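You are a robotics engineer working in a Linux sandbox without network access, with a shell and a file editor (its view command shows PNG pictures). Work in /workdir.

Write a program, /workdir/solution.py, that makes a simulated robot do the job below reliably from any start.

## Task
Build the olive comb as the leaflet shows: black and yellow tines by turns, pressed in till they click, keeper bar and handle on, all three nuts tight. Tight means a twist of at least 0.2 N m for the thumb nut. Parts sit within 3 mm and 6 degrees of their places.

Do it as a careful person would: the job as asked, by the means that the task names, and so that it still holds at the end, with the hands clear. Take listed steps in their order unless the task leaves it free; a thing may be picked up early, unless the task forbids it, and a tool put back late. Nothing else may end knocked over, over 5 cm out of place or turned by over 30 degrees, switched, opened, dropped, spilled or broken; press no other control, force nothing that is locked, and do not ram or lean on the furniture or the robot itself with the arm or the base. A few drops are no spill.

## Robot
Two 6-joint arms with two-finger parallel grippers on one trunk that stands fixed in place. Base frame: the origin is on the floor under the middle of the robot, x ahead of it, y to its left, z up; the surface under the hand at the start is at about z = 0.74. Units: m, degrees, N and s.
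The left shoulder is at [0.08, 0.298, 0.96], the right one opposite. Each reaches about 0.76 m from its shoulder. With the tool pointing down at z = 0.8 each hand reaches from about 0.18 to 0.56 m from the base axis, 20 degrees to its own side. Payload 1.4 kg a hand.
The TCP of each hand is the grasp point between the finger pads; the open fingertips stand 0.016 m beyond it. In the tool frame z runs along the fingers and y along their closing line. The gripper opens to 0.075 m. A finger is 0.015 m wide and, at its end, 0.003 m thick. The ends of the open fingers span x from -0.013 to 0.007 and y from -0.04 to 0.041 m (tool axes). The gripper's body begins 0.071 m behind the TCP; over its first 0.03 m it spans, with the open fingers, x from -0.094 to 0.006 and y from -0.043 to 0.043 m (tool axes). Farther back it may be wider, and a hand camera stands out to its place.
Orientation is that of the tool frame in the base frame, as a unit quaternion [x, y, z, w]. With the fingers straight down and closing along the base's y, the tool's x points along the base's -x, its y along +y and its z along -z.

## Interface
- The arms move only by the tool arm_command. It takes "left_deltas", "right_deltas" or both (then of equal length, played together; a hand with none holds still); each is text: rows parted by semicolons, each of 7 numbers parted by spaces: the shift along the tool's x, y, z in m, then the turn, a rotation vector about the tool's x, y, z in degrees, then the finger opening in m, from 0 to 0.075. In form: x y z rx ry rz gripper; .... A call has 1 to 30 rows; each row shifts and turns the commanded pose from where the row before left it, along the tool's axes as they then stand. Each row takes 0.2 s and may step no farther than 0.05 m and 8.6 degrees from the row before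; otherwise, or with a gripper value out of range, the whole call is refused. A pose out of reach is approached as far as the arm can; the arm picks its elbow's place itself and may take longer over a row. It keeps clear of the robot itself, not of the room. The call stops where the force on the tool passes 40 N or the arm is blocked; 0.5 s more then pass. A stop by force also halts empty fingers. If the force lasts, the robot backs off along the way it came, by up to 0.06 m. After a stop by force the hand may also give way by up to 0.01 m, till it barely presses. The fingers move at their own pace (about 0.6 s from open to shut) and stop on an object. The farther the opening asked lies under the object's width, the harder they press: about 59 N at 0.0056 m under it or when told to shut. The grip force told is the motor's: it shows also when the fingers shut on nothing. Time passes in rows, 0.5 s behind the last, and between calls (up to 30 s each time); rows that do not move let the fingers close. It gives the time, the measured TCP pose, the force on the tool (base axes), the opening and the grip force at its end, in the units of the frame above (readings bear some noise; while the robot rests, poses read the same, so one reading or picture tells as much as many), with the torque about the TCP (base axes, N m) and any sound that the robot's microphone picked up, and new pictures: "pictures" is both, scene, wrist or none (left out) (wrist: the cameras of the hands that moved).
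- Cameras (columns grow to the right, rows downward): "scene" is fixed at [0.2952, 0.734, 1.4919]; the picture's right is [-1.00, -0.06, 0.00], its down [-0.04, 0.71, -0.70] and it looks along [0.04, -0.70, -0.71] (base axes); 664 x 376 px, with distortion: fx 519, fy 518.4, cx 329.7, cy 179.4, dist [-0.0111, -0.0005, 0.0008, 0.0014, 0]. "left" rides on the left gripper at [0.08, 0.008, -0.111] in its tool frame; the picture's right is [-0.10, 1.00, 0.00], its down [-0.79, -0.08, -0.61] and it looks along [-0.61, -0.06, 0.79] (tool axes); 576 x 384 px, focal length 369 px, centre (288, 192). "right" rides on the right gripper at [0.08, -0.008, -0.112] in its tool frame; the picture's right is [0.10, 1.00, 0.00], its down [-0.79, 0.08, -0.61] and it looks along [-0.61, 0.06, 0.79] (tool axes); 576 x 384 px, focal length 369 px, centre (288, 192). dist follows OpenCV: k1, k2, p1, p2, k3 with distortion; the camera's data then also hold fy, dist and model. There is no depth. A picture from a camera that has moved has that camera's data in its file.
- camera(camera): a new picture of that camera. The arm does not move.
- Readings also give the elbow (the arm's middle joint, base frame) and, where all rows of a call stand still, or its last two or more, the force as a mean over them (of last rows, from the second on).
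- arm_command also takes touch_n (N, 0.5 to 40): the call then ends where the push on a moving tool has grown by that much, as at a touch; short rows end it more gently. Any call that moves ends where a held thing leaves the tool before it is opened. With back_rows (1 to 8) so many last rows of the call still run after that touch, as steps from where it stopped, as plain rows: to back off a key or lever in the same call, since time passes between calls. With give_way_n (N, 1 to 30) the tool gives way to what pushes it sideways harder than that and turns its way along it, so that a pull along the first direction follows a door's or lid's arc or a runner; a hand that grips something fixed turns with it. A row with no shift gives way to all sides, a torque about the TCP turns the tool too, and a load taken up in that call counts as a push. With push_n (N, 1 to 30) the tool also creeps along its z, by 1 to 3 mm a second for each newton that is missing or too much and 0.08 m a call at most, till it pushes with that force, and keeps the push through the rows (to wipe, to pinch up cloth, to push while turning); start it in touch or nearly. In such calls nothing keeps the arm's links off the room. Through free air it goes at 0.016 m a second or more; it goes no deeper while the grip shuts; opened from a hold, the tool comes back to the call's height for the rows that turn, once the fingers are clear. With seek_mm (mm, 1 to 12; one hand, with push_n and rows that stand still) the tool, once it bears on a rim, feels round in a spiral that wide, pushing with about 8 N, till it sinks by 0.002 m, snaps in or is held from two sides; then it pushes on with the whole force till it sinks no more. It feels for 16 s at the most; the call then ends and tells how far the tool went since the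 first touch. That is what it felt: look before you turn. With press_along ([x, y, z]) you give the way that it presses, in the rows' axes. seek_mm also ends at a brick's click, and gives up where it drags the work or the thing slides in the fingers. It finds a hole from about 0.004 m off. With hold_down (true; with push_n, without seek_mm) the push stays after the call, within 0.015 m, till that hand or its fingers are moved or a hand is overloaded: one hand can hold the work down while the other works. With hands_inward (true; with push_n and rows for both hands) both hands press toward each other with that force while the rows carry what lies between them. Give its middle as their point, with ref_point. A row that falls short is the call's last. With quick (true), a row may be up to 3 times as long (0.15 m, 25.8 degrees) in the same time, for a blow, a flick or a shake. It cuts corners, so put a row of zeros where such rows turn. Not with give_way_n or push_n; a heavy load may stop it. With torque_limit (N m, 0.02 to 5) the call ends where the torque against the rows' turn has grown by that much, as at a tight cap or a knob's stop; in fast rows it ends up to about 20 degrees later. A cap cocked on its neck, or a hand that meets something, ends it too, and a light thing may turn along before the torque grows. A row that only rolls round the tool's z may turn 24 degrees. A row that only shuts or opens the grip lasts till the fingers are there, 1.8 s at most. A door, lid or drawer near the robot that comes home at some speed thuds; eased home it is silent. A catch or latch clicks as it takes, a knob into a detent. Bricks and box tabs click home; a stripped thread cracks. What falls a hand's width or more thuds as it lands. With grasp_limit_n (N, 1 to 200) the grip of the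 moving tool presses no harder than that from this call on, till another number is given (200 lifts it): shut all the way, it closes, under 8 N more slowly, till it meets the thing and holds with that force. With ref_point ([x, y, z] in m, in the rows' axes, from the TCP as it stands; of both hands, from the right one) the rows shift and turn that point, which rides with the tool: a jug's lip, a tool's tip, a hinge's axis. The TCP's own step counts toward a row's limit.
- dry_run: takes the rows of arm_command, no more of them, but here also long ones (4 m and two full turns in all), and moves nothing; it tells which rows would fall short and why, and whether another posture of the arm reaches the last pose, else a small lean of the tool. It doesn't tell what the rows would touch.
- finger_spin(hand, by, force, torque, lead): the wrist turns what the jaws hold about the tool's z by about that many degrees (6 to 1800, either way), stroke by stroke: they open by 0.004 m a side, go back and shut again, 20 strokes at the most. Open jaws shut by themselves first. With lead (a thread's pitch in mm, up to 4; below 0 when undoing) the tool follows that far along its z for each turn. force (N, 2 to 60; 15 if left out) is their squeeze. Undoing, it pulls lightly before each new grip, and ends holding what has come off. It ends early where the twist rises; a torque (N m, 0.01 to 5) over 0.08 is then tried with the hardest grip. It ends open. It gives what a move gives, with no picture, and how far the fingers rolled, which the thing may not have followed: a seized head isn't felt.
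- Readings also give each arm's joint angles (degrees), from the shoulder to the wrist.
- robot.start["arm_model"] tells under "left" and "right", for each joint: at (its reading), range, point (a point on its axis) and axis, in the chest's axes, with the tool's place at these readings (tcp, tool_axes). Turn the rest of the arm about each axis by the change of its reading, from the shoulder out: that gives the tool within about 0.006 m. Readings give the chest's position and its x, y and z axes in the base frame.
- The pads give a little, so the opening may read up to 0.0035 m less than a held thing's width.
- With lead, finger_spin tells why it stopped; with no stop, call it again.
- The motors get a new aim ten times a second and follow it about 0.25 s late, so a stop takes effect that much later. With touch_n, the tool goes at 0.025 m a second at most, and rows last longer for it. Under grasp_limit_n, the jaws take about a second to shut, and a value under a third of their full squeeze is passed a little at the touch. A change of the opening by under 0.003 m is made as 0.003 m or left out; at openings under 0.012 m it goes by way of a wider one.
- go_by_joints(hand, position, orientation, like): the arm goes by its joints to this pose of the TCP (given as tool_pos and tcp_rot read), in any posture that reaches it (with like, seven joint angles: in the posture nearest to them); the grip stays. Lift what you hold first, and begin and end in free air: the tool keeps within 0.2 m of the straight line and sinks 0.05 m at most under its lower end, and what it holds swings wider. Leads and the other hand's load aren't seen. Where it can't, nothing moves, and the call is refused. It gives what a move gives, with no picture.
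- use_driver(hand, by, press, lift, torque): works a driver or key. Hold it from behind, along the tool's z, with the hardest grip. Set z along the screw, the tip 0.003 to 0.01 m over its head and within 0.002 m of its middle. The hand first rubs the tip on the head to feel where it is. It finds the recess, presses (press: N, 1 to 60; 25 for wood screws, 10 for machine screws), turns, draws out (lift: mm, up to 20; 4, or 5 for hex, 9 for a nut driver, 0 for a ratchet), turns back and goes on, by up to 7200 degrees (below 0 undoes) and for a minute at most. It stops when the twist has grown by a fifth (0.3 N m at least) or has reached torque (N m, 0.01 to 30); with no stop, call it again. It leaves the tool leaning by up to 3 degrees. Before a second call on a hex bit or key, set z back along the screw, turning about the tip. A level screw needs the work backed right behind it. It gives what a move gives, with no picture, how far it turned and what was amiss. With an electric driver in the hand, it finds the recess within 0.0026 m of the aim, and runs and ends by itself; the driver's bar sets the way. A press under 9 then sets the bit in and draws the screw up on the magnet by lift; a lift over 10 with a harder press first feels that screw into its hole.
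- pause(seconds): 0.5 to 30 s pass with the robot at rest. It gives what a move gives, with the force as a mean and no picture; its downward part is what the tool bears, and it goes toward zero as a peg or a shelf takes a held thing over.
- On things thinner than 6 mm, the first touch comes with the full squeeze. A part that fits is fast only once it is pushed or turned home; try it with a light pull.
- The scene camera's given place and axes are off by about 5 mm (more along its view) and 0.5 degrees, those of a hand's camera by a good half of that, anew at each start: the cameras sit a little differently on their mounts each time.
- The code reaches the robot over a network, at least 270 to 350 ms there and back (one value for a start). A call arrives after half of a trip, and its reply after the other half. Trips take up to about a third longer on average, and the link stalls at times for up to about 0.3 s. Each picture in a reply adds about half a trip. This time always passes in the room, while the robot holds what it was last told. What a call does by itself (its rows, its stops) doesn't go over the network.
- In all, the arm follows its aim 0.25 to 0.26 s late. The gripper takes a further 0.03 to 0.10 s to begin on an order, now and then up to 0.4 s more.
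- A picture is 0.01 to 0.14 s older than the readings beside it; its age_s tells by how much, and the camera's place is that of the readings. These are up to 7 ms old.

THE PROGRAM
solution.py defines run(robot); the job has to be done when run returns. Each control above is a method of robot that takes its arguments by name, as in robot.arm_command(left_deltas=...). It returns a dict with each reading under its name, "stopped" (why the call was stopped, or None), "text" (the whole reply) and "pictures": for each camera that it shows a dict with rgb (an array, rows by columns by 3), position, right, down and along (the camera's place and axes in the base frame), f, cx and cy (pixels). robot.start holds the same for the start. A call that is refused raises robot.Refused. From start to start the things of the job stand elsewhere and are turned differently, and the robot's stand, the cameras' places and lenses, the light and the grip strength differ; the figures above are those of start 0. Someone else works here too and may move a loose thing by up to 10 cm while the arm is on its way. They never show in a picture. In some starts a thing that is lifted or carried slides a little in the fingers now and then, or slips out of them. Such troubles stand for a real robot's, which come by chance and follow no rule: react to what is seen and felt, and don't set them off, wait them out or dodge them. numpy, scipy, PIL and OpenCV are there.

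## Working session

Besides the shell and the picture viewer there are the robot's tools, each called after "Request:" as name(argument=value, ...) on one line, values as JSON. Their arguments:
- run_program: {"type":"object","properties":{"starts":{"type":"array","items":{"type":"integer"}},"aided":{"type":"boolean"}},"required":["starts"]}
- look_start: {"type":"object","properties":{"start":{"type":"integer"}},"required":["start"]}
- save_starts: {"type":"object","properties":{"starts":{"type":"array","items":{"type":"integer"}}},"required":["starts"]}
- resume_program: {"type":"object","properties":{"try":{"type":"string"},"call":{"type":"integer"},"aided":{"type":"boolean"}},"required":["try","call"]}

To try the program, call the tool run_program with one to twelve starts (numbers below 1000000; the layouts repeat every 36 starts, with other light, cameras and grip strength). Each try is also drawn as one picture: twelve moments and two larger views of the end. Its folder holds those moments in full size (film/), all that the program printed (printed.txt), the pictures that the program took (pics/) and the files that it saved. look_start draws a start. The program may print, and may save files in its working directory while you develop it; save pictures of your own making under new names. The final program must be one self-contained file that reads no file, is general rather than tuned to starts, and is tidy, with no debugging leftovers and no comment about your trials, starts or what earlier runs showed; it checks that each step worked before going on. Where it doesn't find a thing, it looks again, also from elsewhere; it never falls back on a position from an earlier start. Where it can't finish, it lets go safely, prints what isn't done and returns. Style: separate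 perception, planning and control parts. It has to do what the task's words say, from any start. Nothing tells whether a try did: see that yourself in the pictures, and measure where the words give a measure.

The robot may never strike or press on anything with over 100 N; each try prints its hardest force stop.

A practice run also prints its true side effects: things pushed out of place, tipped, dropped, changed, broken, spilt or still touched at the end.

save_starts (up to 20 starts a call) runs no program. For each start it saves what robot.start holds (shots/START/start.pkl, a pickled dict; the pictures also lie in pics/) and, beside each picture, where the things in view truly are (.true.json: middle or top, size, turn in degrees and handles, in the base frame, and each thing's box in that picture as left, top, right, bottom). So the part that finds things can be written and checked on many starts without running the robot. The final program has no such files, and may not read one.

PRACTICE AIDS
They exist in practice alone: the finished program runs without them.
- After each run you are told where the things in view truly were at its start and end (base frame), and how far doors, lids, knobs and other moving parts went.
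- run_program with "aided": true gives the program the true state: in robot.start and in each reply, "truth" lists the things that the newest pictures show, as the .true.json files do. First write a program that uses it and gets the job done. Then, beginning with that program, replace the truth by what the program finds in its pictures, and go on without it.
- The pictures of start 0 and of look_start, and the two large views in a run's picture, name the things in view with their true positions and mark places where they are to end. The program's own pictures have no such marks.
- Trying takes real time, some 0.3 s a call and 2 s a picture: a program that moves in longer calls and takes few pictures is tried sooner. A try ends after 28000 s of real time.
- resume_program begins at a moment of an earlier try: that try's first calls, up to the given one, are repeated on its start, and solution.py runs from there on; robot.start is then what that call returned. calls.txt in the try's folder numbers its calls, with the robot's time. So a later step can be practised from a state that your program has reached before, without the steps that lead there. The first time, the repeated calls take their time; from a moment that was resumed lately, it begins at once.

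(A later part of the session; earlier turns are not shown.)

```bash
cd /workdir && cat src/c_perception.py | tail -n +421
```

```text
            spots[own] = apply(frame, edges.points[own])
            ways[own] = edges.outward[own] @ frame[:3, :3].T
        seen = apply(inverse(eye), spots)
        normals = unit((ways @ eye[:3, :3])[:, :2])
        pulls = np.c_[normals, -(normals * seen[:, :2]).sum(1) / seen[:, 2]]
        pulls = (pulls * view.focal[0] / seen[:, 2:]) @ eye[:3, :3].T
        wrenches = np.c_[pulls, np.cross(spots, pulls)]
        slopes, of_camera = np.zeros((len(spots), len(self.covariance))), self.twists(view.camera)
        for name, own in groups:
            slopes[own] = wrenches[own] @ (self.twists(name) - of_camera)
        return view.pixels(seen), normals, slopes

    def absorb(self, slopes, misses, weights, so_far):
        """One step of the iterated update. Returns the whole change and the covariance after it."""
        weighted = slopes.T * weights
        after = np.linalg.solve(np.eye(len(so_far)) + self.covariance @ (weighted @ slopes),
                                self.covariance)
        total = after @ (weighted @ (misses + slopes @ so_far))
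        self.correct(total - so_far)
        return total, (after + after.T) / 2

    def fit(self, view, names, like=None):
        """Update the state from the edges of these things. Returns a Match for each of them.

        With `like`, another world, the search for the edges begins where that one has them.
        """
        matches = {name: Match() for name in names}
        change = np.zeros(len(self.covariance))
        edges = (like or self).expected_edges(view, names)
        if len(edges.points) < 8:
            return matches
        if like:
            goal = like.project(view, edges)[0]
            for _ in range(3):
                pixels, normals, slopes = self.project(view, edges)
                change, _ = self.absorb(slopes, ((goal - pixels) * normals).sum(1),
                                        np.full(len(goal), 0.3 / len(goal)), change)
        pixels, normals, slopes = self.project(view, edges)
        doubt = np.sqrt(((slopes @ self.covariance) * slopes).sum(1).clip(0))
        widest = np.clip(3 * doubt, 3, 6 if view.camera == "scene" else 22)
        for stage, share in enumerate((1, 0.7, 0.4, 0.22, 0.1, 0)):
            if stage == 3:
                edges, old = self.expected_edges(view, names), edges
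                if len(edges.points) < 8:
                    return matches
                of_thing = {name: widest[old.owners == name].max(initial=3) for name in names}
                widest = np.array([of_thing[name] for name in edges.owners])
                pixels, normals, slopes = self.project(view, edges)
            reach = 1.8 + 1.5 * edges.slack + (widest - 2) * share
            offsets, found = view.find_edges(pixels, normals, edges.looks, reach)
            found &= (reach < 9) | ~np.isin(edges.looks, (CREASE, DARK))    # these come in rows
            goal = pixels + normals * offsets[:, None]
            for softness in (0.7, 0.4, 0.3):
                misses = ((goal - pixels) * normals).sum(1)
                weights = found / (1 + (misses / (softness * reach))**2)**2 / (0.6 * reach)**2
                change, after = self.absorb(slopes, misses, weights, change)
                pixels, normals, slopes = self.project(view, edges)
        self.covariance = after
        shown = found & (abs(((goal - pixels) * normals).sum(1)) < 1.4 + edges.slack)
        for name in names:
            own = edges.owners == name
            matches[name] = Match(int(own.sum()), int(shown[own].sum()))
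        return matches


# =============================================================================================
# Perception: finding things
# =============================================================================================

WORK_AREA = ((0.15, 0.9), (-0.8, 0.65))
JUST_FOUND = spread(40, 0.1, 0.02, 15)
NUDGED = spread(8, 0, 0, 4)
TOUCHED = spread(1.5, 0, 0, 0.6)
SEATED = spread(0.3, 0.2, 0.3, 0)
GRIPPED = np.array([0.7 * MM, 0.2 * MM, 0.7 * MM, 0.3 * DEG, 0.8 * DEG, 0.3 * DEG])
SLID = np.array([4 * MM, 0, 4 * MM, 0, 8 * DEG, 0])


def probes_of(world, name):
    """The colour probes of a thing and its riders, in the thing's frame."""
    return [(apply(world.relative(member, name), points), look, weight)
            for member in world.family(name) for points, look, weight in SHAPES[member].probes]


def likely_poses(world, view, name, area, count):
    """The poses on the table, within an area, at which the colours speak for the thing."""
    probes = probes_of(world, name)
    (points, look, _), lying = probes[0], LYING[name]
    step = 4 * MM if name in TINES else 8 * MM
    middle = apply(lying, points).mean(0)
    xs, ys = (np.arange(*span, step) for span in area)
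    spots = np.array(grid(xs, ys, [TABLE_Z + middle[2]]))
    widened = cv2.dilate(np.maximum(view.maps[look], 0.45 * view.covered), np.ones((5, 5)))
    strength = view.lookup(widened, view.pixels(apply(inverse(view.eye), spots)))
    if "bar" in world.family(name)[1:]:     # the bar hides the head's middle
        strength = cv2.dilate(strength.reshape(len(xs), -1), np.ones((9, 9))).ravel()
    order = np.argsort(-strength)[:2500]
    spots = spots[order[strength[order] > 0.4]]
    if not len(spots):
        return []
    yaw_step = (360 if name in NUTS else 6) * DEG
    about_middle = shift(-middle[0], -middle[1]) @ lying

    def score(places):
        return view.colour_score(probes, on_table(*places.T) @ about_middle)

    places = np.array([(x, y, yaw) for x, y, _ in spots for yaw in np.arange(0, 6.28, yaw_step)])
    scores = score(places)
    steps = np.array(grid(*[np.linspace(-1, 1, 5)] * 3)) * [step, step, yaw_step % (2 * np.pi)]
    found = []
    while len(found) < count and scores.max() > 0.25:
        best = places[scores.argmax()]
        scores[(length(places[:, :2] - best[:2]) < 25 * MM)
               & (abs(wrap(places[:, 2] - best[2])) < 30 * DEG)] = -1
        for scale in (1, 0.4):
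            near = score(best + scale * steps)
            best = best + scale * steps[near >= near.max() - 0.01].mean(0)
        found.append((near.max(), on_table(*best) @ about_middle))
    return sorted(found, key=lambda item: -item[0])


def fitted(world, view, name, rounds):
    """A fork of the world with a thing and its riders fitted to the view, and how they match."""
    trial = None
    for _ in range(rounds):
        like, trial = trial, world.fork()
        match = sum(trial.fit(view, trial.family(name), like).values(), Match())
    return trial, match


def is_sound(name, match):
    return match.share > 0.6 and match.shown >= (10 if name in (*NUTS, *TINES) else 30)


def displacement(name, before, after):
    """How far a thing's corners have moved between two poses, at most."""
    return length(apply(after - before, SHAPES[name].corners)).max()


def miscount(world, view):
    """By how far along its row of holes the bar is mistaken, to judge by where the row ends."""
    signs = np.zeros(2 * len(SOCKET_X) - 1)
    for first in (0, len(SOCKET_X) - 1):
        trial = world.fork()
        trial.place["bar"] = world.place["bar"] @ shift(SOCKET_X[first])
        edges = trial.expected_edges(view, ["bar"])
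        pixels, normals, _ = trial.project(view, edges)
        for index, x in enumerate(SOCKET_X, first):
            rim = (edges.looks == DARK) & (abs(edges.points[:, 0] - x) < 8 * MM)
            if rim.sum() >= 6:
                signs[index] = view.find_edges(pixels[rim], normals[rim], np.full(rim.sum(), CREASE),
                                               np.full(rim.sum(), 2.5))[1].mean() - 0.4
    doubt = 0.15 * (SOCKET_X != 0) + abs(SOCKET_X)
    return SOCKET_X[np.argmax(np.convolve(signs, np.ones(len(SOCKET_X)), "valid") - doubt)]


def accept(world, trial, view, name):
    world.adopt(trial)
    if name == "bar":
        world.place[name] = world.place[name] @ shift(miscount(world, view))


def track(world, view, name):
    """Bring a thing's pose up to date, also if it was nudged or has slid in the fingers.

    Tells whether it shows about where it should, or None if the view leaves that open.
    """
    trial, match = fitted(world, view, name, 2)
    if match.share < 0.85:
        loose, parent = world.fork(), world.parent[name]
        if parent in SIDES:
            loose.loosen_about(name, world.pose(parent), SLID)
        else:
            loose.jostle(name, NUDGED)
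        other, better = fitted(loose, view, name, 3)
        if better.share > match.share + 0.12 and better.shown > match.shown + 8:
            trial, match = other, better
    if is_sound(name, match):
        accept(world, trial, view, name)
        return True
    return False if match.expected >= 20 and match.share < 0.3 else None


def height_over_seat(world, view, name, seat):
    """How far above its seat on the head a part shows, or None if it does not show there."""
    loose = world.fork()
    loose.put(name, seat, SEATED + spread(0, 4, 0 if name in NUTS else 1, 0), "head")
    trial, match = fitted(loose, view, name, 3)
    heights = apply(trial.place[name] - seat, SHAPES[name].corners)[:, 2]
    return heights.max() if is_sound(name, match) else None


def candidates(world, views, name, area):
    """Likely poses of a thing on the table, the best first, but for those of the other nuts."""
    taken = [world.pose(nut)[:2, 3] for nut in NUTS
             if name in NUTS and nut != name and nut in world.place]
    found = [item for view in views
             for item in likely_poses(world, view, name, area, 3 + len(taken))]
    return [place for score, place in sorted(found, key=lambda item: -item[0])
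            if score > (0.7 if name in NUTS else 0.5)
            and all(length(place[:2, 3] - spot) > 22 * MM for spot in taken)]


def recognise(world, view, name, near, unmoved=False):
    """Search the view for a thing that lies on the table somewhere near a pose.

    If it is known to be unmoved, the place where it shows tells what the arm is off by.
    """
    fits = []
    area = [(x - 0.14, x + 0.14) for x in near[:2, 3]]
    for place in [near, *candidates(world, [view], name, area)]:
        trial = world.fork()
        trial.put(name, place)
        trial.jostle(name, JUST_FOUND)
        trial, match = fitted(trial, view, name, 3)
        if is_sound(name, match):
            fits.append((match.shown / (match.expected + 10) - displacement(name, near, place) / 2,
                         trial))
    if not fits:
        return False
    best = max(fits, key=lambda item: item[0])[1]
    if unmoved:
        world.fit(view, world.family(name), best)
    else:
        accept(world, best, view, name)
    return True


def find_leaflet(world, views):
    """Note the leaflet, which faces the robot from behind the head, to keep clear of it."""
    world.put("leaflet", np.eye(4))
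    area = ((world.pose("head")[0, 3], 1.1), WORK_AREA[1])
    found = [(score, place) for view in views
             for score, place in likely_poses(world, view, "leaflet", area, 5)
             if score > 0.4 and place[0, 1] > 0.7]
    world.forget("leaflet")
    if found:
        world.put("leaflet", max(found, key=lambda item: item[0])[1])
    return bool(found)


def find_table(world, views):
    """Note how far the table reaches for sure: under all things, and beside them if it shows."""
    under = np.vstack([apply(world.pose(name), SHAPES[name].corners) for name in world.things()])
    world.table = (under[:, :2].min(0), under[:, :2].max(0))
    for corner, outward in zip(world.table, (-1, 1)):
        strip = np.array(grid(world.table[0][0] + np.arange(0.02, 0.25, 0.01),
                              corner[1] + outward * np.arange(0.1, 0.15, 0.01), [TABLE_Z]))
        bare = np.concatenate([view.shows_table(strip) for view in views])
        if len(bare) > 30 and bare.mean() > 0.75:
            corner[1] += outward * 0.11
```

```bash
cd /workdir && cat src/d_planning.py src/f_control.py
```

```text
# =============================================================================================
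# Planning: reach, room and paths
# =============================================================================================

OPEN = 75 * MM
TRAVEL_Z = TABLE_Z + 130 * MM   # only the leaflet stands higher
LIFT = 20 * MM                  # a way between things begins and ends straight up by this much
PLINTH = np.array([0.182, 0.43, 0.867])     # the upper front corners of what the arms stand on
BULK = np.array([[-17, 0, -9], [-38, 0, -73], [80, 0, -115]]) * MM      # fingers, body, camera
OFF_PLINTH = np.array([44, 73, 23]) * MM
OFF_SHOULDER = np.array([150, 150, 110]) * MM
SCANT, AMPLE = 3 * MM, 14 * MM  # reserves of reach
DETOURS = np.array(sorted(grid(range(-120, 121, 3), range(-30, 31, 2)),
                          key=lambda detour: np.hypot(detour[0], 8 * detour[1]))) * [MM, DEG]


def bearing(side, point):
    """The heading from an arm's base to a point."""
    return np.arctan2(point[1] - ARM_BASE[side][1, 3], point[0] - ARM_BASE[side][0, 3])


def nearer_side(point):
    return min(SIDES, key=lambda side: length(point[:2] - ARM_BASE[side][:2, 3]))


def body_room(side, joints):
    """How much nearer to the robot's own body the hand may come in these postures."""
    spots = apply(ARM_BASE[side] @ link_frames(joints)[-1], BULK)
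    return np.minimum(length((abs(spots) - PLINTH).clip(0)) - OFF_PLINTH,
                      length(spots[..., :2] - ARM_BASE[side][:2, 3]) - OFF_SHOULDER).min(-1)


def effort(world, side, tools, reserve):
    """How awkward tool poses are for an arm; infinite within a reserve of its limits."""
    joints, spare = map(np.array, world.joints_for(side, tools))
    near = (spare > 0) & (tools[..., 0, 3] < 0.42)
    spare[near] = np.minimum(spare[near], body_room(side, joints[near]))
    to_stops = np.minimum(joints - JOINT_LOW, JOINT_HIGH - joints).min(-1)
    possible = (spare > reserve) & (to_stops / DEG > np.minimum(reserve / MM, 6))
    cost = (3 * ramp(spare, 30 * MM, 0)**2 + 0.3 * (joints[..., 4] / (30 * DEG))**2
            + 0.2 * (joints[..., 5] / (60 * DEG))**2)
    for mishap in world.mishaps:
        cost = cost + 3 * np.exp(-(((tools - mishap) * [1.5, 1.5, 1.5, 25])**2).sum((-1, -2)))
    return np.where(possible, cost, np.inf)


def in_reach(world, side, tools, reserve):
    return np.isfinite(effort(world, side, tools, reserve))


def obstacles(world, without=()):
    """Points on all the things but these."""
    return np.vstack([apply(world.pose(name), SHAPES[name].cloud) for name in world.things()
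                      if name not in without] + [np.zeros((1, 3))])


def room(shape, frame, points, enough=15 * MM):
    """How far a shape at this pose keeps from these points, up to what is enough."""
    local = apply(inverse(frame), points)
    near = (local > shape.corners.min(0) - enough) & (local < shape.corners.max(0) + enough)
    return shape.distance(local[near.all(1)]).min(initial=enough)


def is_clear(world, side, tools, margin=12 * MM):
    """Whether a hand and its load keep away from all other things at all these tool poses."""
    bodies = [(world.shape(name), world.relative(name, side)) for name in world.family(side)]
    points = obstacles(world, world.family(side))
    return all(room(shape, tool @ place, points, margin) >= margin
               for tool in tools for shape, place in bodies)


def raised(world, side, tool, height):
    """The tool pose lifted till hand and load are above a height, and drawn in or tilted by as
    little as brings it within reach."""
    bulk = np.vstack([apply(world.relative(name, side), world.shape(name).corners)
                      for name in world.family(side)])
    height = max(height, apply(tool, bulk)[:, 2].min())
    inward = unit((ARM_BASE[side] - tool)[:3, 3] * [1, 1, 0])
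    for drawn, tilt in (DETOURS[:1].T, DETOURS.T):
        tools = np.tile(tool, (len(drawn), 1, 1))
        tilts = Rotation.from_rotvec(np.outer(tilt, np.cross(inward, [0, 0, 1])))
        tools[:, :3, :3] = tilts.as_matrix() @ tool[:3, :3]
        tools[:, :3, 3] += np.outer(drawn, inward)
        tools[:, 2, 3] = height - (tools[:, 2, :3] @ bulk.T).min(1)
        possible = in_reach(world, side, tools, 0.8 * SCANT)
        if possible.any():
            break
    return tools[possible.argmax()]


def straight_path(world, side, start, goal):
    """The joint readings along a straight way, without those at its start."""
    way = max(length(goal[:3, 3] - start[:3, 3]),
              0.15 * length(rotation_vector(inverse(start) @ goal)))
    shares = np.linspace(0, 1, int(way / (4 * MM)) + 2)[1:]
    return world.joints_for(side, between(start, goal, shares))[0]


def travel_path(world, side, goal, least):
    """The joint readings along three legs: up, across at the lowest clear height, and down."""
    def climb(tool, height):
        top = raised(world, side, tool, height)[2, 3] - tool[2, 3]
        top = max(top, 0 if is_clear(world, side, [tool]) else LIFT)
        return [raised(world, side, shift(z=z) @ tool, 0) for z in np.linspace(0, top, 8)]

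    for height in np.arange(least, TRAVEL_Z + 70 * MM, 20 * MM):
        up, down = climb(world.pose(side), height), climb(goal, height)[::-1]
        ends = world.joints_for(side, np.array([up[-1], down[0]]))[0]
        count = int(abs(ends[1] - ends[0]).max() / (3 * DEG)) + 3
        across = [raised(world, side, world.arm_frames(side, joints)[-1], height)
                  for joints in np.linspace(*ends, count)]
        if is_clear(world, side, across, np.interp(count, [5, 12], [12 * MM, 24 * MM])):
            break
    return [world.joints_for(side, np.array(leg))[0].clip(JOINT_LOW, JOINT_HIGH)
            for leg in (up[1:], across, [*down[:-1], goal])]


def paced(path, stride):
    """Postures along a path, at most a stride of the tool apart, easing in and out."""
    tools = np.array([link_frames(joints)[-1] for joints in path])
    steps = inverse(tools[:-1]) @ tools[1:]
    passed = np.r_[0, np.cumsum(np.maximum(length(steps[:, :3, 3]),
                                           0.3 * length(rotation_vector(steps))) + 1e-9)]
    for count in itertools.count(1):
        rank = np.arange(count)
        strides = stride * np.minimum(1, np.minimum(0.3 * (rank + 1), 0.1 * (count - rank)**1.5))
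        if strides.sum() >= passed[-1]:
            marks = np.cumsum(strides) * passed[-1] / strides.sum()
            return np.transpose([np.interp(marks, passed, column) for column in path.T])


def viewpoint(world, side, point, distance, roll=0.0):
    """A tool pose from which the hand's camera sees a point past the fingers, or None."""
    for farther, lean in itertools.product((0, 0.05, 0.1, 0.16, 0.24), (0, 12, -12, 24, 36, -24)):
        sight = CAMERA_MOUNT[side] @ shift(*(unit(np.array([0, -0.3, 1])) * (distance + farther)))
        tool = (shift(*point) @ leaning(bearing(side, point) + roll, lean * DEG)
                @ shift(*-sight[:3, 3]))
        if (tool[2, 3] > TRAVEL_Z + 20 * MM and in_reach(world, side, tool, 20 * MM)
                and is_clear(world, side, [tool], 30 * MM)):
            return raised(world, side, tool, TRAVEL_Z)
    return None


def stand_off(world, side, tool, back, aside=0.0):
    """A clear tool pose short of this one, from which the camera sees where the tool will go."""
    towards_base = np.sign((ARM_BASE[side][:3, 3] - tool[:3, 3]) @ tool[:3, 1])
    for distance in np.arange(back, 0.2, 15 * MM):
        off = raised(world, side, tool @ shift(y=aside * towards_base, z=-distance), 0)
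        if is_clear(world, side, [off]):
            break
    return off


def parking(side):
    outward = np.sign(ARM_BASE[side][1, 3])
    return shift(0.2, outward * 0.5, 1.0) @ leaning(outward * 55 * DEG, 0)


# =============================================================================================
# Control
# =============================================================================================

STIFFNESS = np.array([80, 80, 80, 40, 10, 10.0])    # N m per radian that a joint is off its aim
FULL_GRIP = 200


class Lead:
    """Learns how far each joint's aim has to be ahead of the posture that is wanted: by a bias that
    wanders, and by the joint's friction, the way that it last moved."""

    def __init__(self):
        self.way = np.zeros(6)
        self.terms = np.tile([0.0, 1.0], (6, 1))
        self.covariance = np.tile(np.diag([0.5 * DEG, 0.5])**2, (6, 1, 1))

    def factors(self, joints):
        friction = np.array([0.12, 0.05 + 0.035 * abs(sag_loads(joints)[0]), 0.15, 0.1, 0.15, 0.2])
        return np.c_[np.ones(6), self.way * friction * DEG]

    def aims(self, now, path):
        out = []
        for joints in path:
            moving = abs(joints - now) > 0.04 * DEG
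            self.way = np.where(moving, np.sign(joints - now), self.way)
            now = np.where(moving, joints, now)
            out.append(joints + (self.terms * self.factors(joints)).sum(1))
        return out

    def doubt(self, angle):
        self.covariance[:, 0, 0] += angle**2

    def learn(self, wanted, reached):
        factors = self.factors(wanted)
        shared = np.einsum("nij,nj->ni", self.covariance, factors)
        gain = shared / ((shared * factors).sum(1, keepdims=True) + (0.08 * DEG)**2)
        self.covariance -= gain[:, :, None] * shared[:, None]
        self.terms = np.clip(self.terms + gain * np.clip(wanted - reached, -DEG, DEG)[:, None],
                             [-3 * DEG, 0], [3 * DEG, 3])


def rows_through(aims, quick):
    """The shifts and turns that lead from aim to aim, none of them longer than a row may be."""
    rows = []
    for start, end in itertools.pairwise(link_frames(joints)[-1] for joints in aims):
        step = inverse(start) @ end
        size = max(length(step[:3, 3]) / 0.049, length(rotation_vector(step)) / (8.55 * DEG))
        tools = between(start, end, np.linspace(0, 1, int(size / (3 if quick else 1)) + 2))
        steps = inverse(tools[:-1]) @ tools[1:]
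        rows += list(np.c_[steps[:, :3, 3], rotation_vector(steps) / DEG])
    return rows


class Arms:
    """Turns joint paths into rows, and hands the readings on to the world."""

    def __init__(self, robot, world):
        self.robot, self.world = robot, world
        self.reply = None
        self.take_readings(robot.start)
        self.aim = dict(world.joints)
        self.lead = {side: Lead() for side in SIDES}
        self.opening = dict.fromkeys(SIDES, OPEN)
        self.clicks = 0

    def take_readings(self, reply):
        self.reply = reply
        for side in SIDES:
            angles = np.delete(reply[f"{side}_joint angles"], 2)
            coarse = link_frames((angles - READING_ZEROS) * READING_SIGNS[side] * DEG)[-1]
            rotation = Rotation.from_quat(reply[f"{side}_tcp_rot"]).as_matrix() + coarse[:3, :3]
            tool = from_axes(rotation.T, reply[f"{side}_tool_pos"])
            self.world.read_arm(side, solve_joints(inverse(ARM_BASE[side]) @ tool)[0],
                                reply[f"{side}_finger_gap"])

    def view(self, camera, reply=None):
        view = View(camera, (reply or self.robot.camera(camera=camera))["pictures"][camera])
        if camera in SIDES:
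            mount, load = self.world.mount[camera], self.world.held(camera)
            view.hide_fingers(mount, self.world.gap[camera])
            if load:
                view.cover(SHAPES[load], inverse(mount) @ self.world.place[load])
        view.classify(self.world.eye(camera))
        return view

    def play(self, side, aims, **options):
        """Send an arm through these aims. Tells whether nothing stopped it."""
        rows = rows_through([self.aim[side], *aims], options.get("quick"))
        for first in range(0, len(rows), 30):
            text = "; ".join(" ".join(f"{value:.6f}" for value in (*row, self.opening[side]))
                             for row in rows[first:first + 30])
            self.take_readings(self.robot.arm_command(**{f"{side}_deltas": text}, **options))
            self.clicks += any(sound in self.reply["text"] for sound in ("snap", "click"))
            if self.reply["stopped"] or "out of reach" in self.reply["text"]:
                self.aim[side] = self.world.joints[side]
                self.lead[side].terms[:, 0] = 0
                self.lead[side].doubt(0.5 * DEG)
                self.mind_load(side)
                return False
        self.aim[side] = aims[-1]
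        self.mind_load(side)
        return True

    def mind_load(self, side):
        name = self.world.held(side)
        if name and self.world.gap[side] < 0.5 * GRIPS[name].widths.min():
            x, y, _ = self.world.pose(name)[:3, 3]
            self.world.put(name, on_table(x, y, 0) @ LYING[name])
            raise Lost(name)

    def follow(self, side, path, free=True, **options):
        """Play a path. If it ends in free air, learn from the miss."""
        start, lead = self.world.joints[side], self.lead[side]
        lead.doubt((0.06 + 0.4 * length(path[-1] - start)) * DEG)
        arrived = self.play(side, lead.aims(start, path), **options)
        if arrived and free:
            lead.learn(path[-1], self.world.joints[side])
        return arrived

    def check(self, side, goal):
        lowest = apply(goal, self.world.shape(side).corners)[:, 2].min()
        if lowest < TABLE_Z - 6 * MM or not in_reach(self.world, side, goal, 0):
            raise Trouble(f"the {side} arm cannot go where it should")

    def park(self, side):
        if length(self.world.pose(side)[:3, 3] - parking(side)[:3, 3]) > 60 * MM:
            self.travel(side, parking(side), alone=False)

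    def travel(self, side, goal, least=TRAVEL_Z, alone=True):
        """Go over the things to a pose, no lower than a height, with the other arm out of the way."""
        self.check(side, goal)
        if alone:
            self.park(OTHER[side])
        path = [self.world.joints[side]]
        for leg, stride in zip(travel_path(self.world, side, goal, least), (24, 38, 16)):
            if abs(leg[-1] - path[-1]).max() > 0.02 * DEG:
                path += list(paced(np.vstack([path[-1], leg]), stride * MM))
        if not self.follow(side, path[1:] or path):
            raise Trouble(f"the {side} arm was stopped on its way")

    def glide(self, side, goal, stride=8 * MM, **options):
        """Move the tool in a straight line."""
        self.check(side, goal)
        path = straight_path(self.world, side, self.world.pose(side), goal)
        return self.follow(side, paced(np.vstack([self.world.joints[side], path]), stride), **options)

    def miss(self, side, goal, point=np.zeros(3)):
        """How far a point that rides with the tool is from where it would be at a goal."""
        return (apply(self.world.pose(side), point[None]) - apply(goal, point[None]))[0]

    def settle(self, side, goal, within, point=np.zeros(3)):
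        """Bring the tool to a pose, till a point that rides with it is where it should be."""
        for _ in range(5):
            if length(self.miss(side, goal, point) * [1, 1, 0.4]) < within:
                break
            self.glide(side, goal)

    def touch_down(self, side):
        """Let the tool sink till it, or what it holds, meets something."""
        tool = self.world.pose(side)
        self.glide(side, shift(z=TABLE_Z + 22 * MM - tool[2, 3]) @ tool, free=False, touch_n=6)

    def set_fingers(self, side, opening, squeeze=FULL_GRIP):
        self.opening[side] = opening
        self.lead[side].doubt(0.2 * DEG)        # the load may change
        self.play(side, [self.aim[side]] * 2, grasp_limit_n=squeeze)

    def leverage(self, side, joints, point):
        """How far the aim has to be ahead for each newton of a push down at a point."""
        twists, down = joint_twists(self.world.arm_frames(side, joints)), np.array([0, 0, -1.0])
        return twists.T @ np.r_[down, np.cross(point, down)] / STIFFNESS

    def press(self, side, point, force):
        """Push straight down at a point and ease off again."""
        ahead = force * self.leverage(side, self.world.joints[side], point)
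        shares = (0.15, 0.3, 0.45, 0.6, 0.75, 0.9, 1, 1, 1, 0.75, 0.5, 0.25, 0.1, 0)
        self.play(side, [self.aim[side] + share * ahead for share in shares])

    def bear_down(self, side, tools, point, forces, **options):
        """Go through tool poses, and push down at a point with one force, or one for each."""
        path = self.world.joints_for(side, np.array(tools))[0]
        forces = np.broadcast_to(forces, len(path))
        aims = self.lead[side].aims(self.world.joints[side], path)
        return self.play(side, [aim + force * self.leverage(side, joints, point)
                                for aim, joints, force in zip(aims, path, forces)], **options)

    def twist(self, side, point):
        """The torque (N m) that the hand puts on what it holds, clockwise round a point."""
        lever = self.world.pose(side)[:3, 3] - point
        return (self.reply[f"{side}_ft_torque"]
                + np.cross(lever, self.reply[f"{side}_contact_force"]))[2]
```

```bash
cd /workdir && cat src/e_grips.py
```

```text
# =============================================================================================
# Planning: grips
# =============================================================================================

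TAKING, LEAVING = 16 * MM, 9 * MM       # how much wider than a thing the fingers open


@dataclass(frozen=True)
class Step:
    """A part and its seat in the head's frame."""
    name: str
    seat: np.ndarray
    rise: float         # how far above the seat it begins to engage
    enough: float       # nearer to the seat than this, it has found its way


class Grips:
    """The ways to hold a thing: tool poses in its frame, for each grip and each turn about its z
    that leaves the thing alike."""

    def __init__(self, shape, turns, grips):
        grips = [(tool, width, *rest) for tool, width, *rest in grips
                 if room(hand_shape(round((width + LEAVING) / MM)), tool, shape.cloud) > 2 * MM]
        self.turns = np.array([turn(z=2 * np.pi * i / turns) for i in range(turns)])
        tools, self.widths, self.costs, self.for_fitting = map(np.array, zip(*grips))
        self.tools = self.turns @ tools[:, None]


def grips_at(points, width, depth, headings, leans, best_lean=0, cost=0.0, for_fitting=True):
    """Grips whose pads meet the thing beside a point, `depth` beyond the TCP (mm, degrees).

    Those that lean much serve only to fetch a thing from afar, and not to fit it.
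    """
    return [(shift(*np.array(point) * MM) @ leaning(heading * DEG, lean * DEG)
             @ shift(z=-depth * MM), width * MM, cost + ((lean - best_lean) / 40)**2,
             for_fitting and lean - best_lean < 25)
            for point, heading, lean in grid(points, headings, leans)]


def tine_grips(height):
    """Grips for a tine that stands, and for one that has fallen."""
    fallen = [(0, 0, 32)]
    return (grips_at([(0, 0, height)], 9.4, 3, [0], (6, 14, 22, 30, 38, 46), 22)
            + grips_at(fallen, 9.4, 14.5, [0], (56, 125, 138), 90, 2)
            + grips_at(fallen, 9.4, 12.5, [0], (70, 90, 110), 90, 2)
            + grips_at(fallen, 9.4, 14.5, [0], (-42, -55), -60, 3)
            + grips_at(fallen, 9.4, 12.5, [0], (-70, -90), -90, 2))


LEANS = (-10, 0, 10, 20, 30, 40, 48)
BLOCKS = [(143, 0, 21), (-143, 0, 21)]
GRIPS = {name: Grips(SHAPES[name], turns, grips) for name, turns, grips in [
    ("head", 1, grips_at([(0, -73, 10)], 32, 10.5, (90, -90), LEANS)
     + grips_at([(0, -80, 12.5)], 32, 13, [90], [53], cost=1)
     + grips_at(BLOCKS, 25, 10.5, (0, 180), LEANS, cost=6)
     + grips_at(BLOCKS, 31, 10.5, (90, -90), LEANS, cost=2)
     + grips_at([(0, 0, 18.5)], 18.2, 11.5, (0, 180), (-10, 0, 10, 20, 30))),
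    ("bar", 2, grips_at([(0, 0, 6.5)], 24, 11.5, [0], (-6, 0, 6, 12))
     + grips_at([(0, 0, 6.5)], 24, 14, [0], (24, 36, 46))
     + grips_at([(-60, 0, 6.5), (60, 0, 6.5)], 24, 11.5, [0], (-10, 0, 10), 0, 4, False)
     + grips_at([(-120, 0, 6.5), (120, 0, 6.5)], 24, 11.5, [0], (-10, 0, 10), 0, 8, False)),
    ("handle", 1, grips_at([(0, 22, 13)], 26, 7, [90], (-10, 0, 10))
     + grips_at([(0, 22, 13)], 26, 7, [-90], (10, 20, 30), 15)
     + grips_at([(0, 22, 13), (0, -5, 13)], 26, 7, (90, -90), (-30, -20, *LEANS), 0, 0, False)),
    *[(name, 24, grips_at([(0, 0, 11.5)], 27, 9.5, [0], LEANS, 10)
       + grips_at([(0, 0, 12.5)], 27, 13, [0], [53], 10)) for name in NUTS],
    *[(name, 24, tine_grips(40 if colour == YELLOW else 56)) for name, colour in TINES.items()]]}
GRIPS["end"] = Grips(SHAPES["head"], 2,
                     grips_at([(143, 0, 33)], 41, 11.5, (0, 180), (-30, -20, *LEANS)))


def crowding(name, place, points, wider):
    """What the nearness of points and table costs each way to hold a thing: [grip, turn]."""
    grips = GRIPS[name]
    points = points[length(points - place[:3, 3]) < 0.35]
    clear = np.zeros(grips.tools.shape[:2])
    for grip, tools in enumerate(place @ grips.tools):
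        hand = hand_shape(round(grips.widths[grip] / MM), round(wider / MM))
        over_table = apply(tools, hand.corners)[..., 2].min(1) > TABLE_Z
        for index in np.flatnonzero(over_table & (abs(tools[:, 2, 1]) < 0.3)):
            clear[grip, index] = room(hand, tools[index], points)
    return np.where(clear > 2 * MM, 3 * ramp(clear, 10 * MM, 0)**2, np.inf)


def hold_costs(world, name, places, crowded, reserve, rise=0.0):
    """What it costs to hold a thing at these places and above them: [place, side, grip, turn]."""
    grips = GRIPS[name]
    costs = np.full((len(places), len(SIDES), *crowded.shape), np.inf, np.float32)
    free = np.isfinite(crowded) & (grips.for_fitting[:, None] | (rise == 0))
    tools = places[:, None] @ grips.tools[free]
    own = (crowded + grips.costs[:, None] / 2)[free]
    for index, side in enumerate(SIDES):
        costs[:, index, free] = own + np.max([effort(world, side, shift(z=z) @ tools, reserve)
                                              for z in {0.0, rise}], 0)
    return costs


def costs_at(world, name, place, wider, rise=0.0, reserve=SCANT):
    """What it costs to hold a thing at one place among the other things: [side, grip, turn]."""
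    crowded = crowding(name, place, obstacles(moved(world, name, place), [name]), wider)
    return hold_costs(world, name, place[None], crowded, reserve, rise)[0]


def taking_costs(world, name, reserve=SCANT):
    """What it costs to take a thing from where it is."""
    rise = LIFT * (world.parent[name] == "rack")
    return costs_at(world, name, world.pose(name), TAKING, rise, reserve)


def cheapest(costs):
    """The index of the least cost, or None if all are infinite."""
    return np.unravel_index(costs.argmin(), costs.shape) if np.isfinite(costs).any() else None


def plan_grip(world, name, target, rise=0.0):
    """The (side, grip, turn) with which to take a thing that is to go to a target, or None."""
    leaving = costs_at(world, name, target, LEAVING, rise).min(-1, keepdims=True)
    return cheapest(taking_costs(world, name) + leaving)


def can_take(world, name):
    return bool(cheapest(taking_costs(world, name)))


STROKES = {8: 0.0, 6: 0.7, 4: 2.0}      # a stroke's length in turns of a nut's grips, and its cost
TURNING_HAND = np.array([point for point in grid(*[range(-120, 121, 15)] * 2, range(15, 240, 15))
                         if np.hypot(*point[:2]) <= min(30 + point[2], 120)]) * MM


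def stroke_costs(holding):
    """From the costs of holding a nut, those of turning it clockwise: [..., stroke]."""
    holding = holding + 25 * (1 + GRIPS[NUTS[0]].tools[..., 2, 2])    # a leaning hand feels less
    return np.stack([cost + np.max([np.roll(holding, i, -1) for i in range(count + 1)], 0)
                     for count, cost in STROKES.items()], -1)


def steadying_costs(world, seat, places, reserve, without=()):
    """What it costs the other hand to steady an end of the head at these places, while a nut is
    turned on a seat: [place, side that turns, grip, end]. Each hand keeps to its own side."""
    head = world.pose("head")
    points = np.vstack([obstacles(world, without), apply(head @ seat, TURNING_HAND)])
    costs = hold_costs(world, "end", places, crowding("end", head, points, 0), reserve)
    leftward = places[:, 1, :3] @ unit((GRIPS["end"].tools[0] - seat)[:, :3, 3]).T
    return np.where(np.stack([leftward, -leftward], 1)[:, :, None] > 0.35, costs, np.inf)[:, ::-1]


def plan_stroke(world, step):
    """The side, first hold and angle of a stroke that turns a nut, and where on the head the other
    hand has to be; or None."""
    head = world.pose("head")
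    steadying = steadying_costs(world, step.seat, head[None], SCANT)[0]
    choice = cheapest(stroke_costs(costs_at(world, step.name, head @ step.seat, LEAVING)
                                   + steadying.min((1, 2), keepdims=True)))
    if choice is None:
        return None
    side, grip, first, stroke = choice
    return (SIDES[side], GRIPS[step.name].tools[grip, first], list(STROKES)[stroke] * 15 * DEG,
            GRIPS["end"].tools[cheapest(steadying[side])])


# =============================================================================================
# Planning: places on the table
# =============================================================================================

FINGER_ROOM = 25 * MM
SETTING_DOWN = 6 * MM           # by which the head may miss its place


def moved(world, name, place, parent=None):
    """The world as it will be with a thing in another place."""
    then = world.fork()
    then.put(name, place, parent=parent)
    return then


def foreseen(world, station, steps):
    """The world as it will be with the head at a station and these steps done."""
    then = moved(world, "head", station)
    for step in steps:
        then.put(step.name, step.seat, parent="head")
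    return then


def footprint(name, place=np.eye(4)):
    return thinned(apply(place, SHAPES[name].cloud) * [1, 1, 0], 12 * MM)


def outline(world, name):
    """The footprint of a thing with all that is on it, in its frame."""
    return np.vstack([footprint(part, world.relative(part, name))
                      for part in world.family(name) if part in (name, "handle")])


def gaps(world, names, places, points):
    """How far, seen from above, points keep from these things at each of their places."""
    under = [footprint(name, world.pose(name)) for name in names if name in world.place]
    tree = cKDTree(np.vstack(under + [np.zeros((1, 3))])[:, :2])
    return tree.query(apply(places, points)[..., :2], distance_upper_bound=0.08)[0].min(-1)


def overhang(world, places, points):
    """How far points reach beyond what is known to be table, at each of their places."""
    spots = apply(places, points)[..., :2]
    return np.maximum(world.table[0] - spots, spots - world.table[1]).max((-1, -2))


def table_places(world, name, spacing, yaws):
    """Places all over the table at which a thing would be well supported."""
    xs, ys = (np.arange(low, high, spacing) for low, high in zip(*world.table))
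    places = on_table(*np.transpose(grid(xs, ys, yaws))) @ LYING[name]
    return places[overhang(world, places, 0.9 * footprint(name)) < 0]


def station_costs(world, places, steps, reserve):
    """The places at which the head could stand for these steps, and what each of them costs."""
    here = world.pose("head")
    later = foreseen(world, here, steps)

    def elsewhere():
        return (places != here).any((1, 2))

    costs = (4.0 * elsewhere() + 3 * length(places[:, :2, 3] - here[:2, 3])
             + 0.5 * abs(wrap(yaw_of(places) - yaw_of(here))))
    points = outline(later, "head")
    if later.parent["handle"] == "head":
        costs[overhang(world, places, apply(HANDLE_SEAT, np.array([[0, 20 * MM, 0]]))) > 0] = np.inf
    for name, least, enough in (("rack", 12 * MM, 40 * MM), ("leaflet", 20 * MM, 70 * MM)):
        gap = gaps(world, [name], places, points)
        costs += np.where(gap > least, 2 * ramp(gap, enough, least), np.inf)
    places, costs = places[np.isfinite(costs)], costs[np.isfinite(costs)]
    costs += 3 * ramp(overhang(world, places, np.zeros((1, 3))), -70 * MM, -15 * MM)**2
    for name in world.loose_parts():
        in_the_way = gaps(world, [name], places, points) < FINGER_ROOM
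        costs[in_the_way] += 1.5 if can_take(world, name) else np.inf

    def reserves():
        return reserve + SETTING_DOWN * elsewhere()[:, None]

    def off_head(then):
        return set(SHAPES) - set(then.family("head"))

    def holding(name, seat, then, rise):
        crowded = crowding(name, here @ seat, obstacles(then, off_head(then) | {name}), LEAVING)
        return hold_costs(world, name, places @ seat, crowded, reserves(), rise)

    def steadying(step):
        return steadying_costs(later, step.seat, places, reserves(), off_head(later)).min((2, 3)) / 4

    costs += sum(steadying(step).min(1) for step in steps if step.name in NUTS)
    for index in sorted(range(len(steps)), key=lambda i: GRIPS[steps[i].name].tools.size):
        step = steps[index]
        best = np.argsort(costs)[:min(np.isfinite(costs).sum(),
                                      2000000 // GRIPS[step.name].tools.size)]
        places, costs = places[best], costs[best]
        then = foreseen(world, here, steps[:index])
        held = holding(step.name, step.seat, then, step.rise)
        if step.name in NUTS:
            held = stroke_costs(held).min(-1) + steadying(step)[..., None, None]
        if world.parent[step.name] == "rack":
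            held = (held + taking_costs(world, step.name, reserve).min(-1, keepdims=True)) / 3
        costs = costs + held.min((1, 2, 3))
    moving = (holding("head", np.eye(4), world, 0.0) + taking_costs(world, "head")).min((1, 2, 3))
    costs = costs + elsewhere() * np.minimum(moving / 2, 6)
    return places[np.isfinite(costs)], costs[np.isfinite(costs)]


def stations(world, steps):
    """Places for the head, each with the first steps that it is good for; the best come first."""
    places = np.concatenate([world.pose("head")[None],
                             table_places(world, "head", 20 * MM, np.arange(0, 360, 10) * DEG)])
    breaks = [i for i, step in enumerate(steps) if step.name in ("bar", "handle") and i > 0]
    counts = sorted({len(steps), *breaks}, reverse=True)
    for reserve, count in dict.fromkeys(grid((AMPLE, SCANT), counts) + grid((AMPLE, SCANT), [1])):
        good, costs = station_costs(world, places, steps[:count], reserve)
        for index in np.argsort(costs)[[i for i in (0, 1, 3, 8, 20, 50) if i < len(costs)]]:
            yield good[index], steps[:count]


def halts(world, then, name, onward):
    """Free places to which a thing can go now, and from which it can go on later.

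    `then` is the later world, and `onward` what each side and grip will cost at the far end.
    """
    yaws = [0] if name in NUTS else np.arange(0, 360, 20) * DEG
    places = table_places(world, name, 25 * MM, yaws)
    others = set(SHAPES) - set(world.family(name))
    points = SHAPES[name].cloud[::5] if name in TINES else outline(world, name)
    gap = np.min([gaps(state, others, places, points) for state in (world, then)], 0)
    places, gap = places[gap > FINGER_ROOM], gap[gap > FINGER_ROOM]
    alone = crowding(name, on_table(0, 0, 0) @ LYING[name], np.zeros((1, 3)), TAKING)
    there = hold_costs(world, name, places, alone, AMPLE).min(-1)
    taken = taking_costs(world, name).min(-1)
    costs = ((there + taken).min((1, 2)) + (there + onward).min((1, 2))
             + 2 * ramp(gap, 80 * MM, 0) + length(places[:, :3, 3] - world.pose(name)[:3, 3]))
    for _ in range(12):
        if not np.isfinite(costs).any():
            break
        place = places[costs.argmin()]
        costs[length(places[:, :3, 3] - place[:3, 3]) < 40 * MM] += 1
        later = costs_at(then, name, place, TAKING).min(-1) + onward
        if cheapest(later) and plan_grip(world, name, place):
            yield place


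def touches(name, way):
    """The ways to slide a thing: where to touch, from under its middle, the hold and the opening.

    The fingertips go behind it. A nut may lie too far off for that, but is light enough to go
    along under the flat of a finger, with the hand on its side to keep its camera off the table.
    """
    if name in NUTS:
        return [(shift(z=SHAPES[name].corners[:, 2].max()),
                 leaning(0, 76 * DEG) @ turn(z=roll * np.pi / 2)
                 @ shift(2 * MM, roll * (OPEN / 2 + 4 * MM), -8 * MM), OPEN) for roll in (1, -1)]
    return [(shift(*(-way * behind * MM), 7 * MM), leaning(0, lean * DEG) @ shift(z=-16 * MM),
             40 * MM) for lean, behind in grid((0, 20, -20, 35, 48), (26, 36, 48))]


def plan_slide(world, name):
    """The side, hold, opening and shift that slide a thing to where it can be gripped, or None."""
    place, others = world.pose(name), set(SHAPES) - {name}
    side, around = nearer_side(place[:3, 3]), obstacles(world, [name])
    way = unit(np.array([0.45, ARM_BASE[side][1, 3]]) - place[:2, 3])
    slides = [shift(*(way * (far + 20) * MM)) for far in (20, 45, 70)
              if can_take(moved(world, name, shift(*(way * far * MM)) @ place), name)]
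    if not slides or gaps(world, others, slides[0] @ place, footprint(name)) < 8 * MM:
        return None
    for aside, (touch, hold, opening) in grid((0, 12, -12, 25, -25), touches(name, way)):
        tool = shift(*place[:3, 3]) @ touch @ turn(z=bearing(side, place[:3, 3]) + aside * DEG) @ hold
        tools, hand = np.array([tool, slides[0] @ tool]), hand_shape(round(opening / MM))
        if (in_reach(world, side, tools, SCANT).all()
                and all(room(hand, tool, around) > 8 * MM for tool in tools)
                and (name in NUTS or room(hand, tool, obstacles(world, others)) > 5 * MM)):
            return side, inverse(place) @ tool, opening, slides[0]
    return None


def plan_clearing(world, name):
    """The (thing, place) move that lets a hand get at a thing behind it, or None."""
    def gets_at(then):
        return can_take(then, name) or plan_slide(then, name)

    for other in [*world.loose_parts(), "head"]:
        if other != name and gets_at(moved(world, other, np.eye(4))):
            for place in halts(world, world, other, 0.0):
                if gets_at(moved(world, other, place)):
                    return other, place
    return None


def plan_arrangement(world, steps):
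    """The (thing, place) moves that bring the first steps within reach, and how many of them."""
    for station, served in stations(world, steps):
        moves = moves_for(world.fork(), station, served)
        if moves is not None:
            return moves, len(served)
    raise Trouble(f"the {steps[0].name} cannot be brought to its place")


def moves_for(world, station, steps):
    """The moves that take the head to a station and have the parts at hand there, or None."""
    moves, names = [], [step.name for step in steps]
    for name in dict.fromkeys([names[0], *world.loose_parts()]):
        index = names.index(name) if name in names else len(names)
        then, onward = foreseen(world, station, steps[:index]), 0.0
        if name in names:
            seat = station @ steps[index].seat
            onward = costs_at(then, name, seat, LEAVING, steps[index].rise).min(-1)
            if not cheapest(onward) or (name in NUTS and not plan_stroke(then, steps[index])):
                return None
        if world.parent[name] == "head":
            continue
        place = world.pose(name)
        at_hand = name not in names or cheapest(taking_costs(then, name).min(-1) + onward)
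        if at_hand and gaps(then, then.family("head"), place, SHAPES[name].cloud) > 15 * MM:
            continue
        moves.append((name, next(halts(world, then, name, onward), None)))
        if moves[-1][1] is None:
            return None
        world.put(*moves[-1])
    if (station == world.pose("head")).all():
        return moves
    if not plan_grip(world, "head", station):
        onward = costs_at(world, "head", station, LEAVING).min(-1)
        moves.append(("head", next(halts(world, world, "head", onward), None)))
        if moves[-1][1] is None:
            return None
    return moves + [("head", station)]


def leaflet_steps(world):
    """The parts in the leaflet's order. Of like parts, the one nearest the head comes first."""
    def nearest_first(names):
        return sorted(names, key=lambda name: length(world.relative(name, "head")[:3, 3]))

    def onto(name, stud):
        return Step(name, shift(stud.x, stud.y, stud.seat), stud.top - stud.seat, 10 * MM)

    steps = [Step(name, shift(x, 0, SOCKET_TOP), TINE_PEG, 6.5 * MM)
             for colour, sockets in ((YELLOW, SOCKET_X[1::2]), (BLACK, SOCKET_X[::2]))
             for name, x in zip(nearest_first(t for t in TINES if TINES[t] == colour), sockets)]
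    nuts = nearest_first(NUTS)
    bar = Step("bar", BAR_SEAT, SOCKET_TOP + TINE_HEIGHT[BLACK] - BAR_SEAT[2, 3], 9 * MM)
    handle = Step("handle", HANDLE_SEAT, HANDLE_STUD.top - 7 * MM, 5.5 * MM)
    return [*steps, bar, *map(onto, nuts, BAR_STUDS), handle, onto(nuts[-1], HANDLE_STUD)]
```

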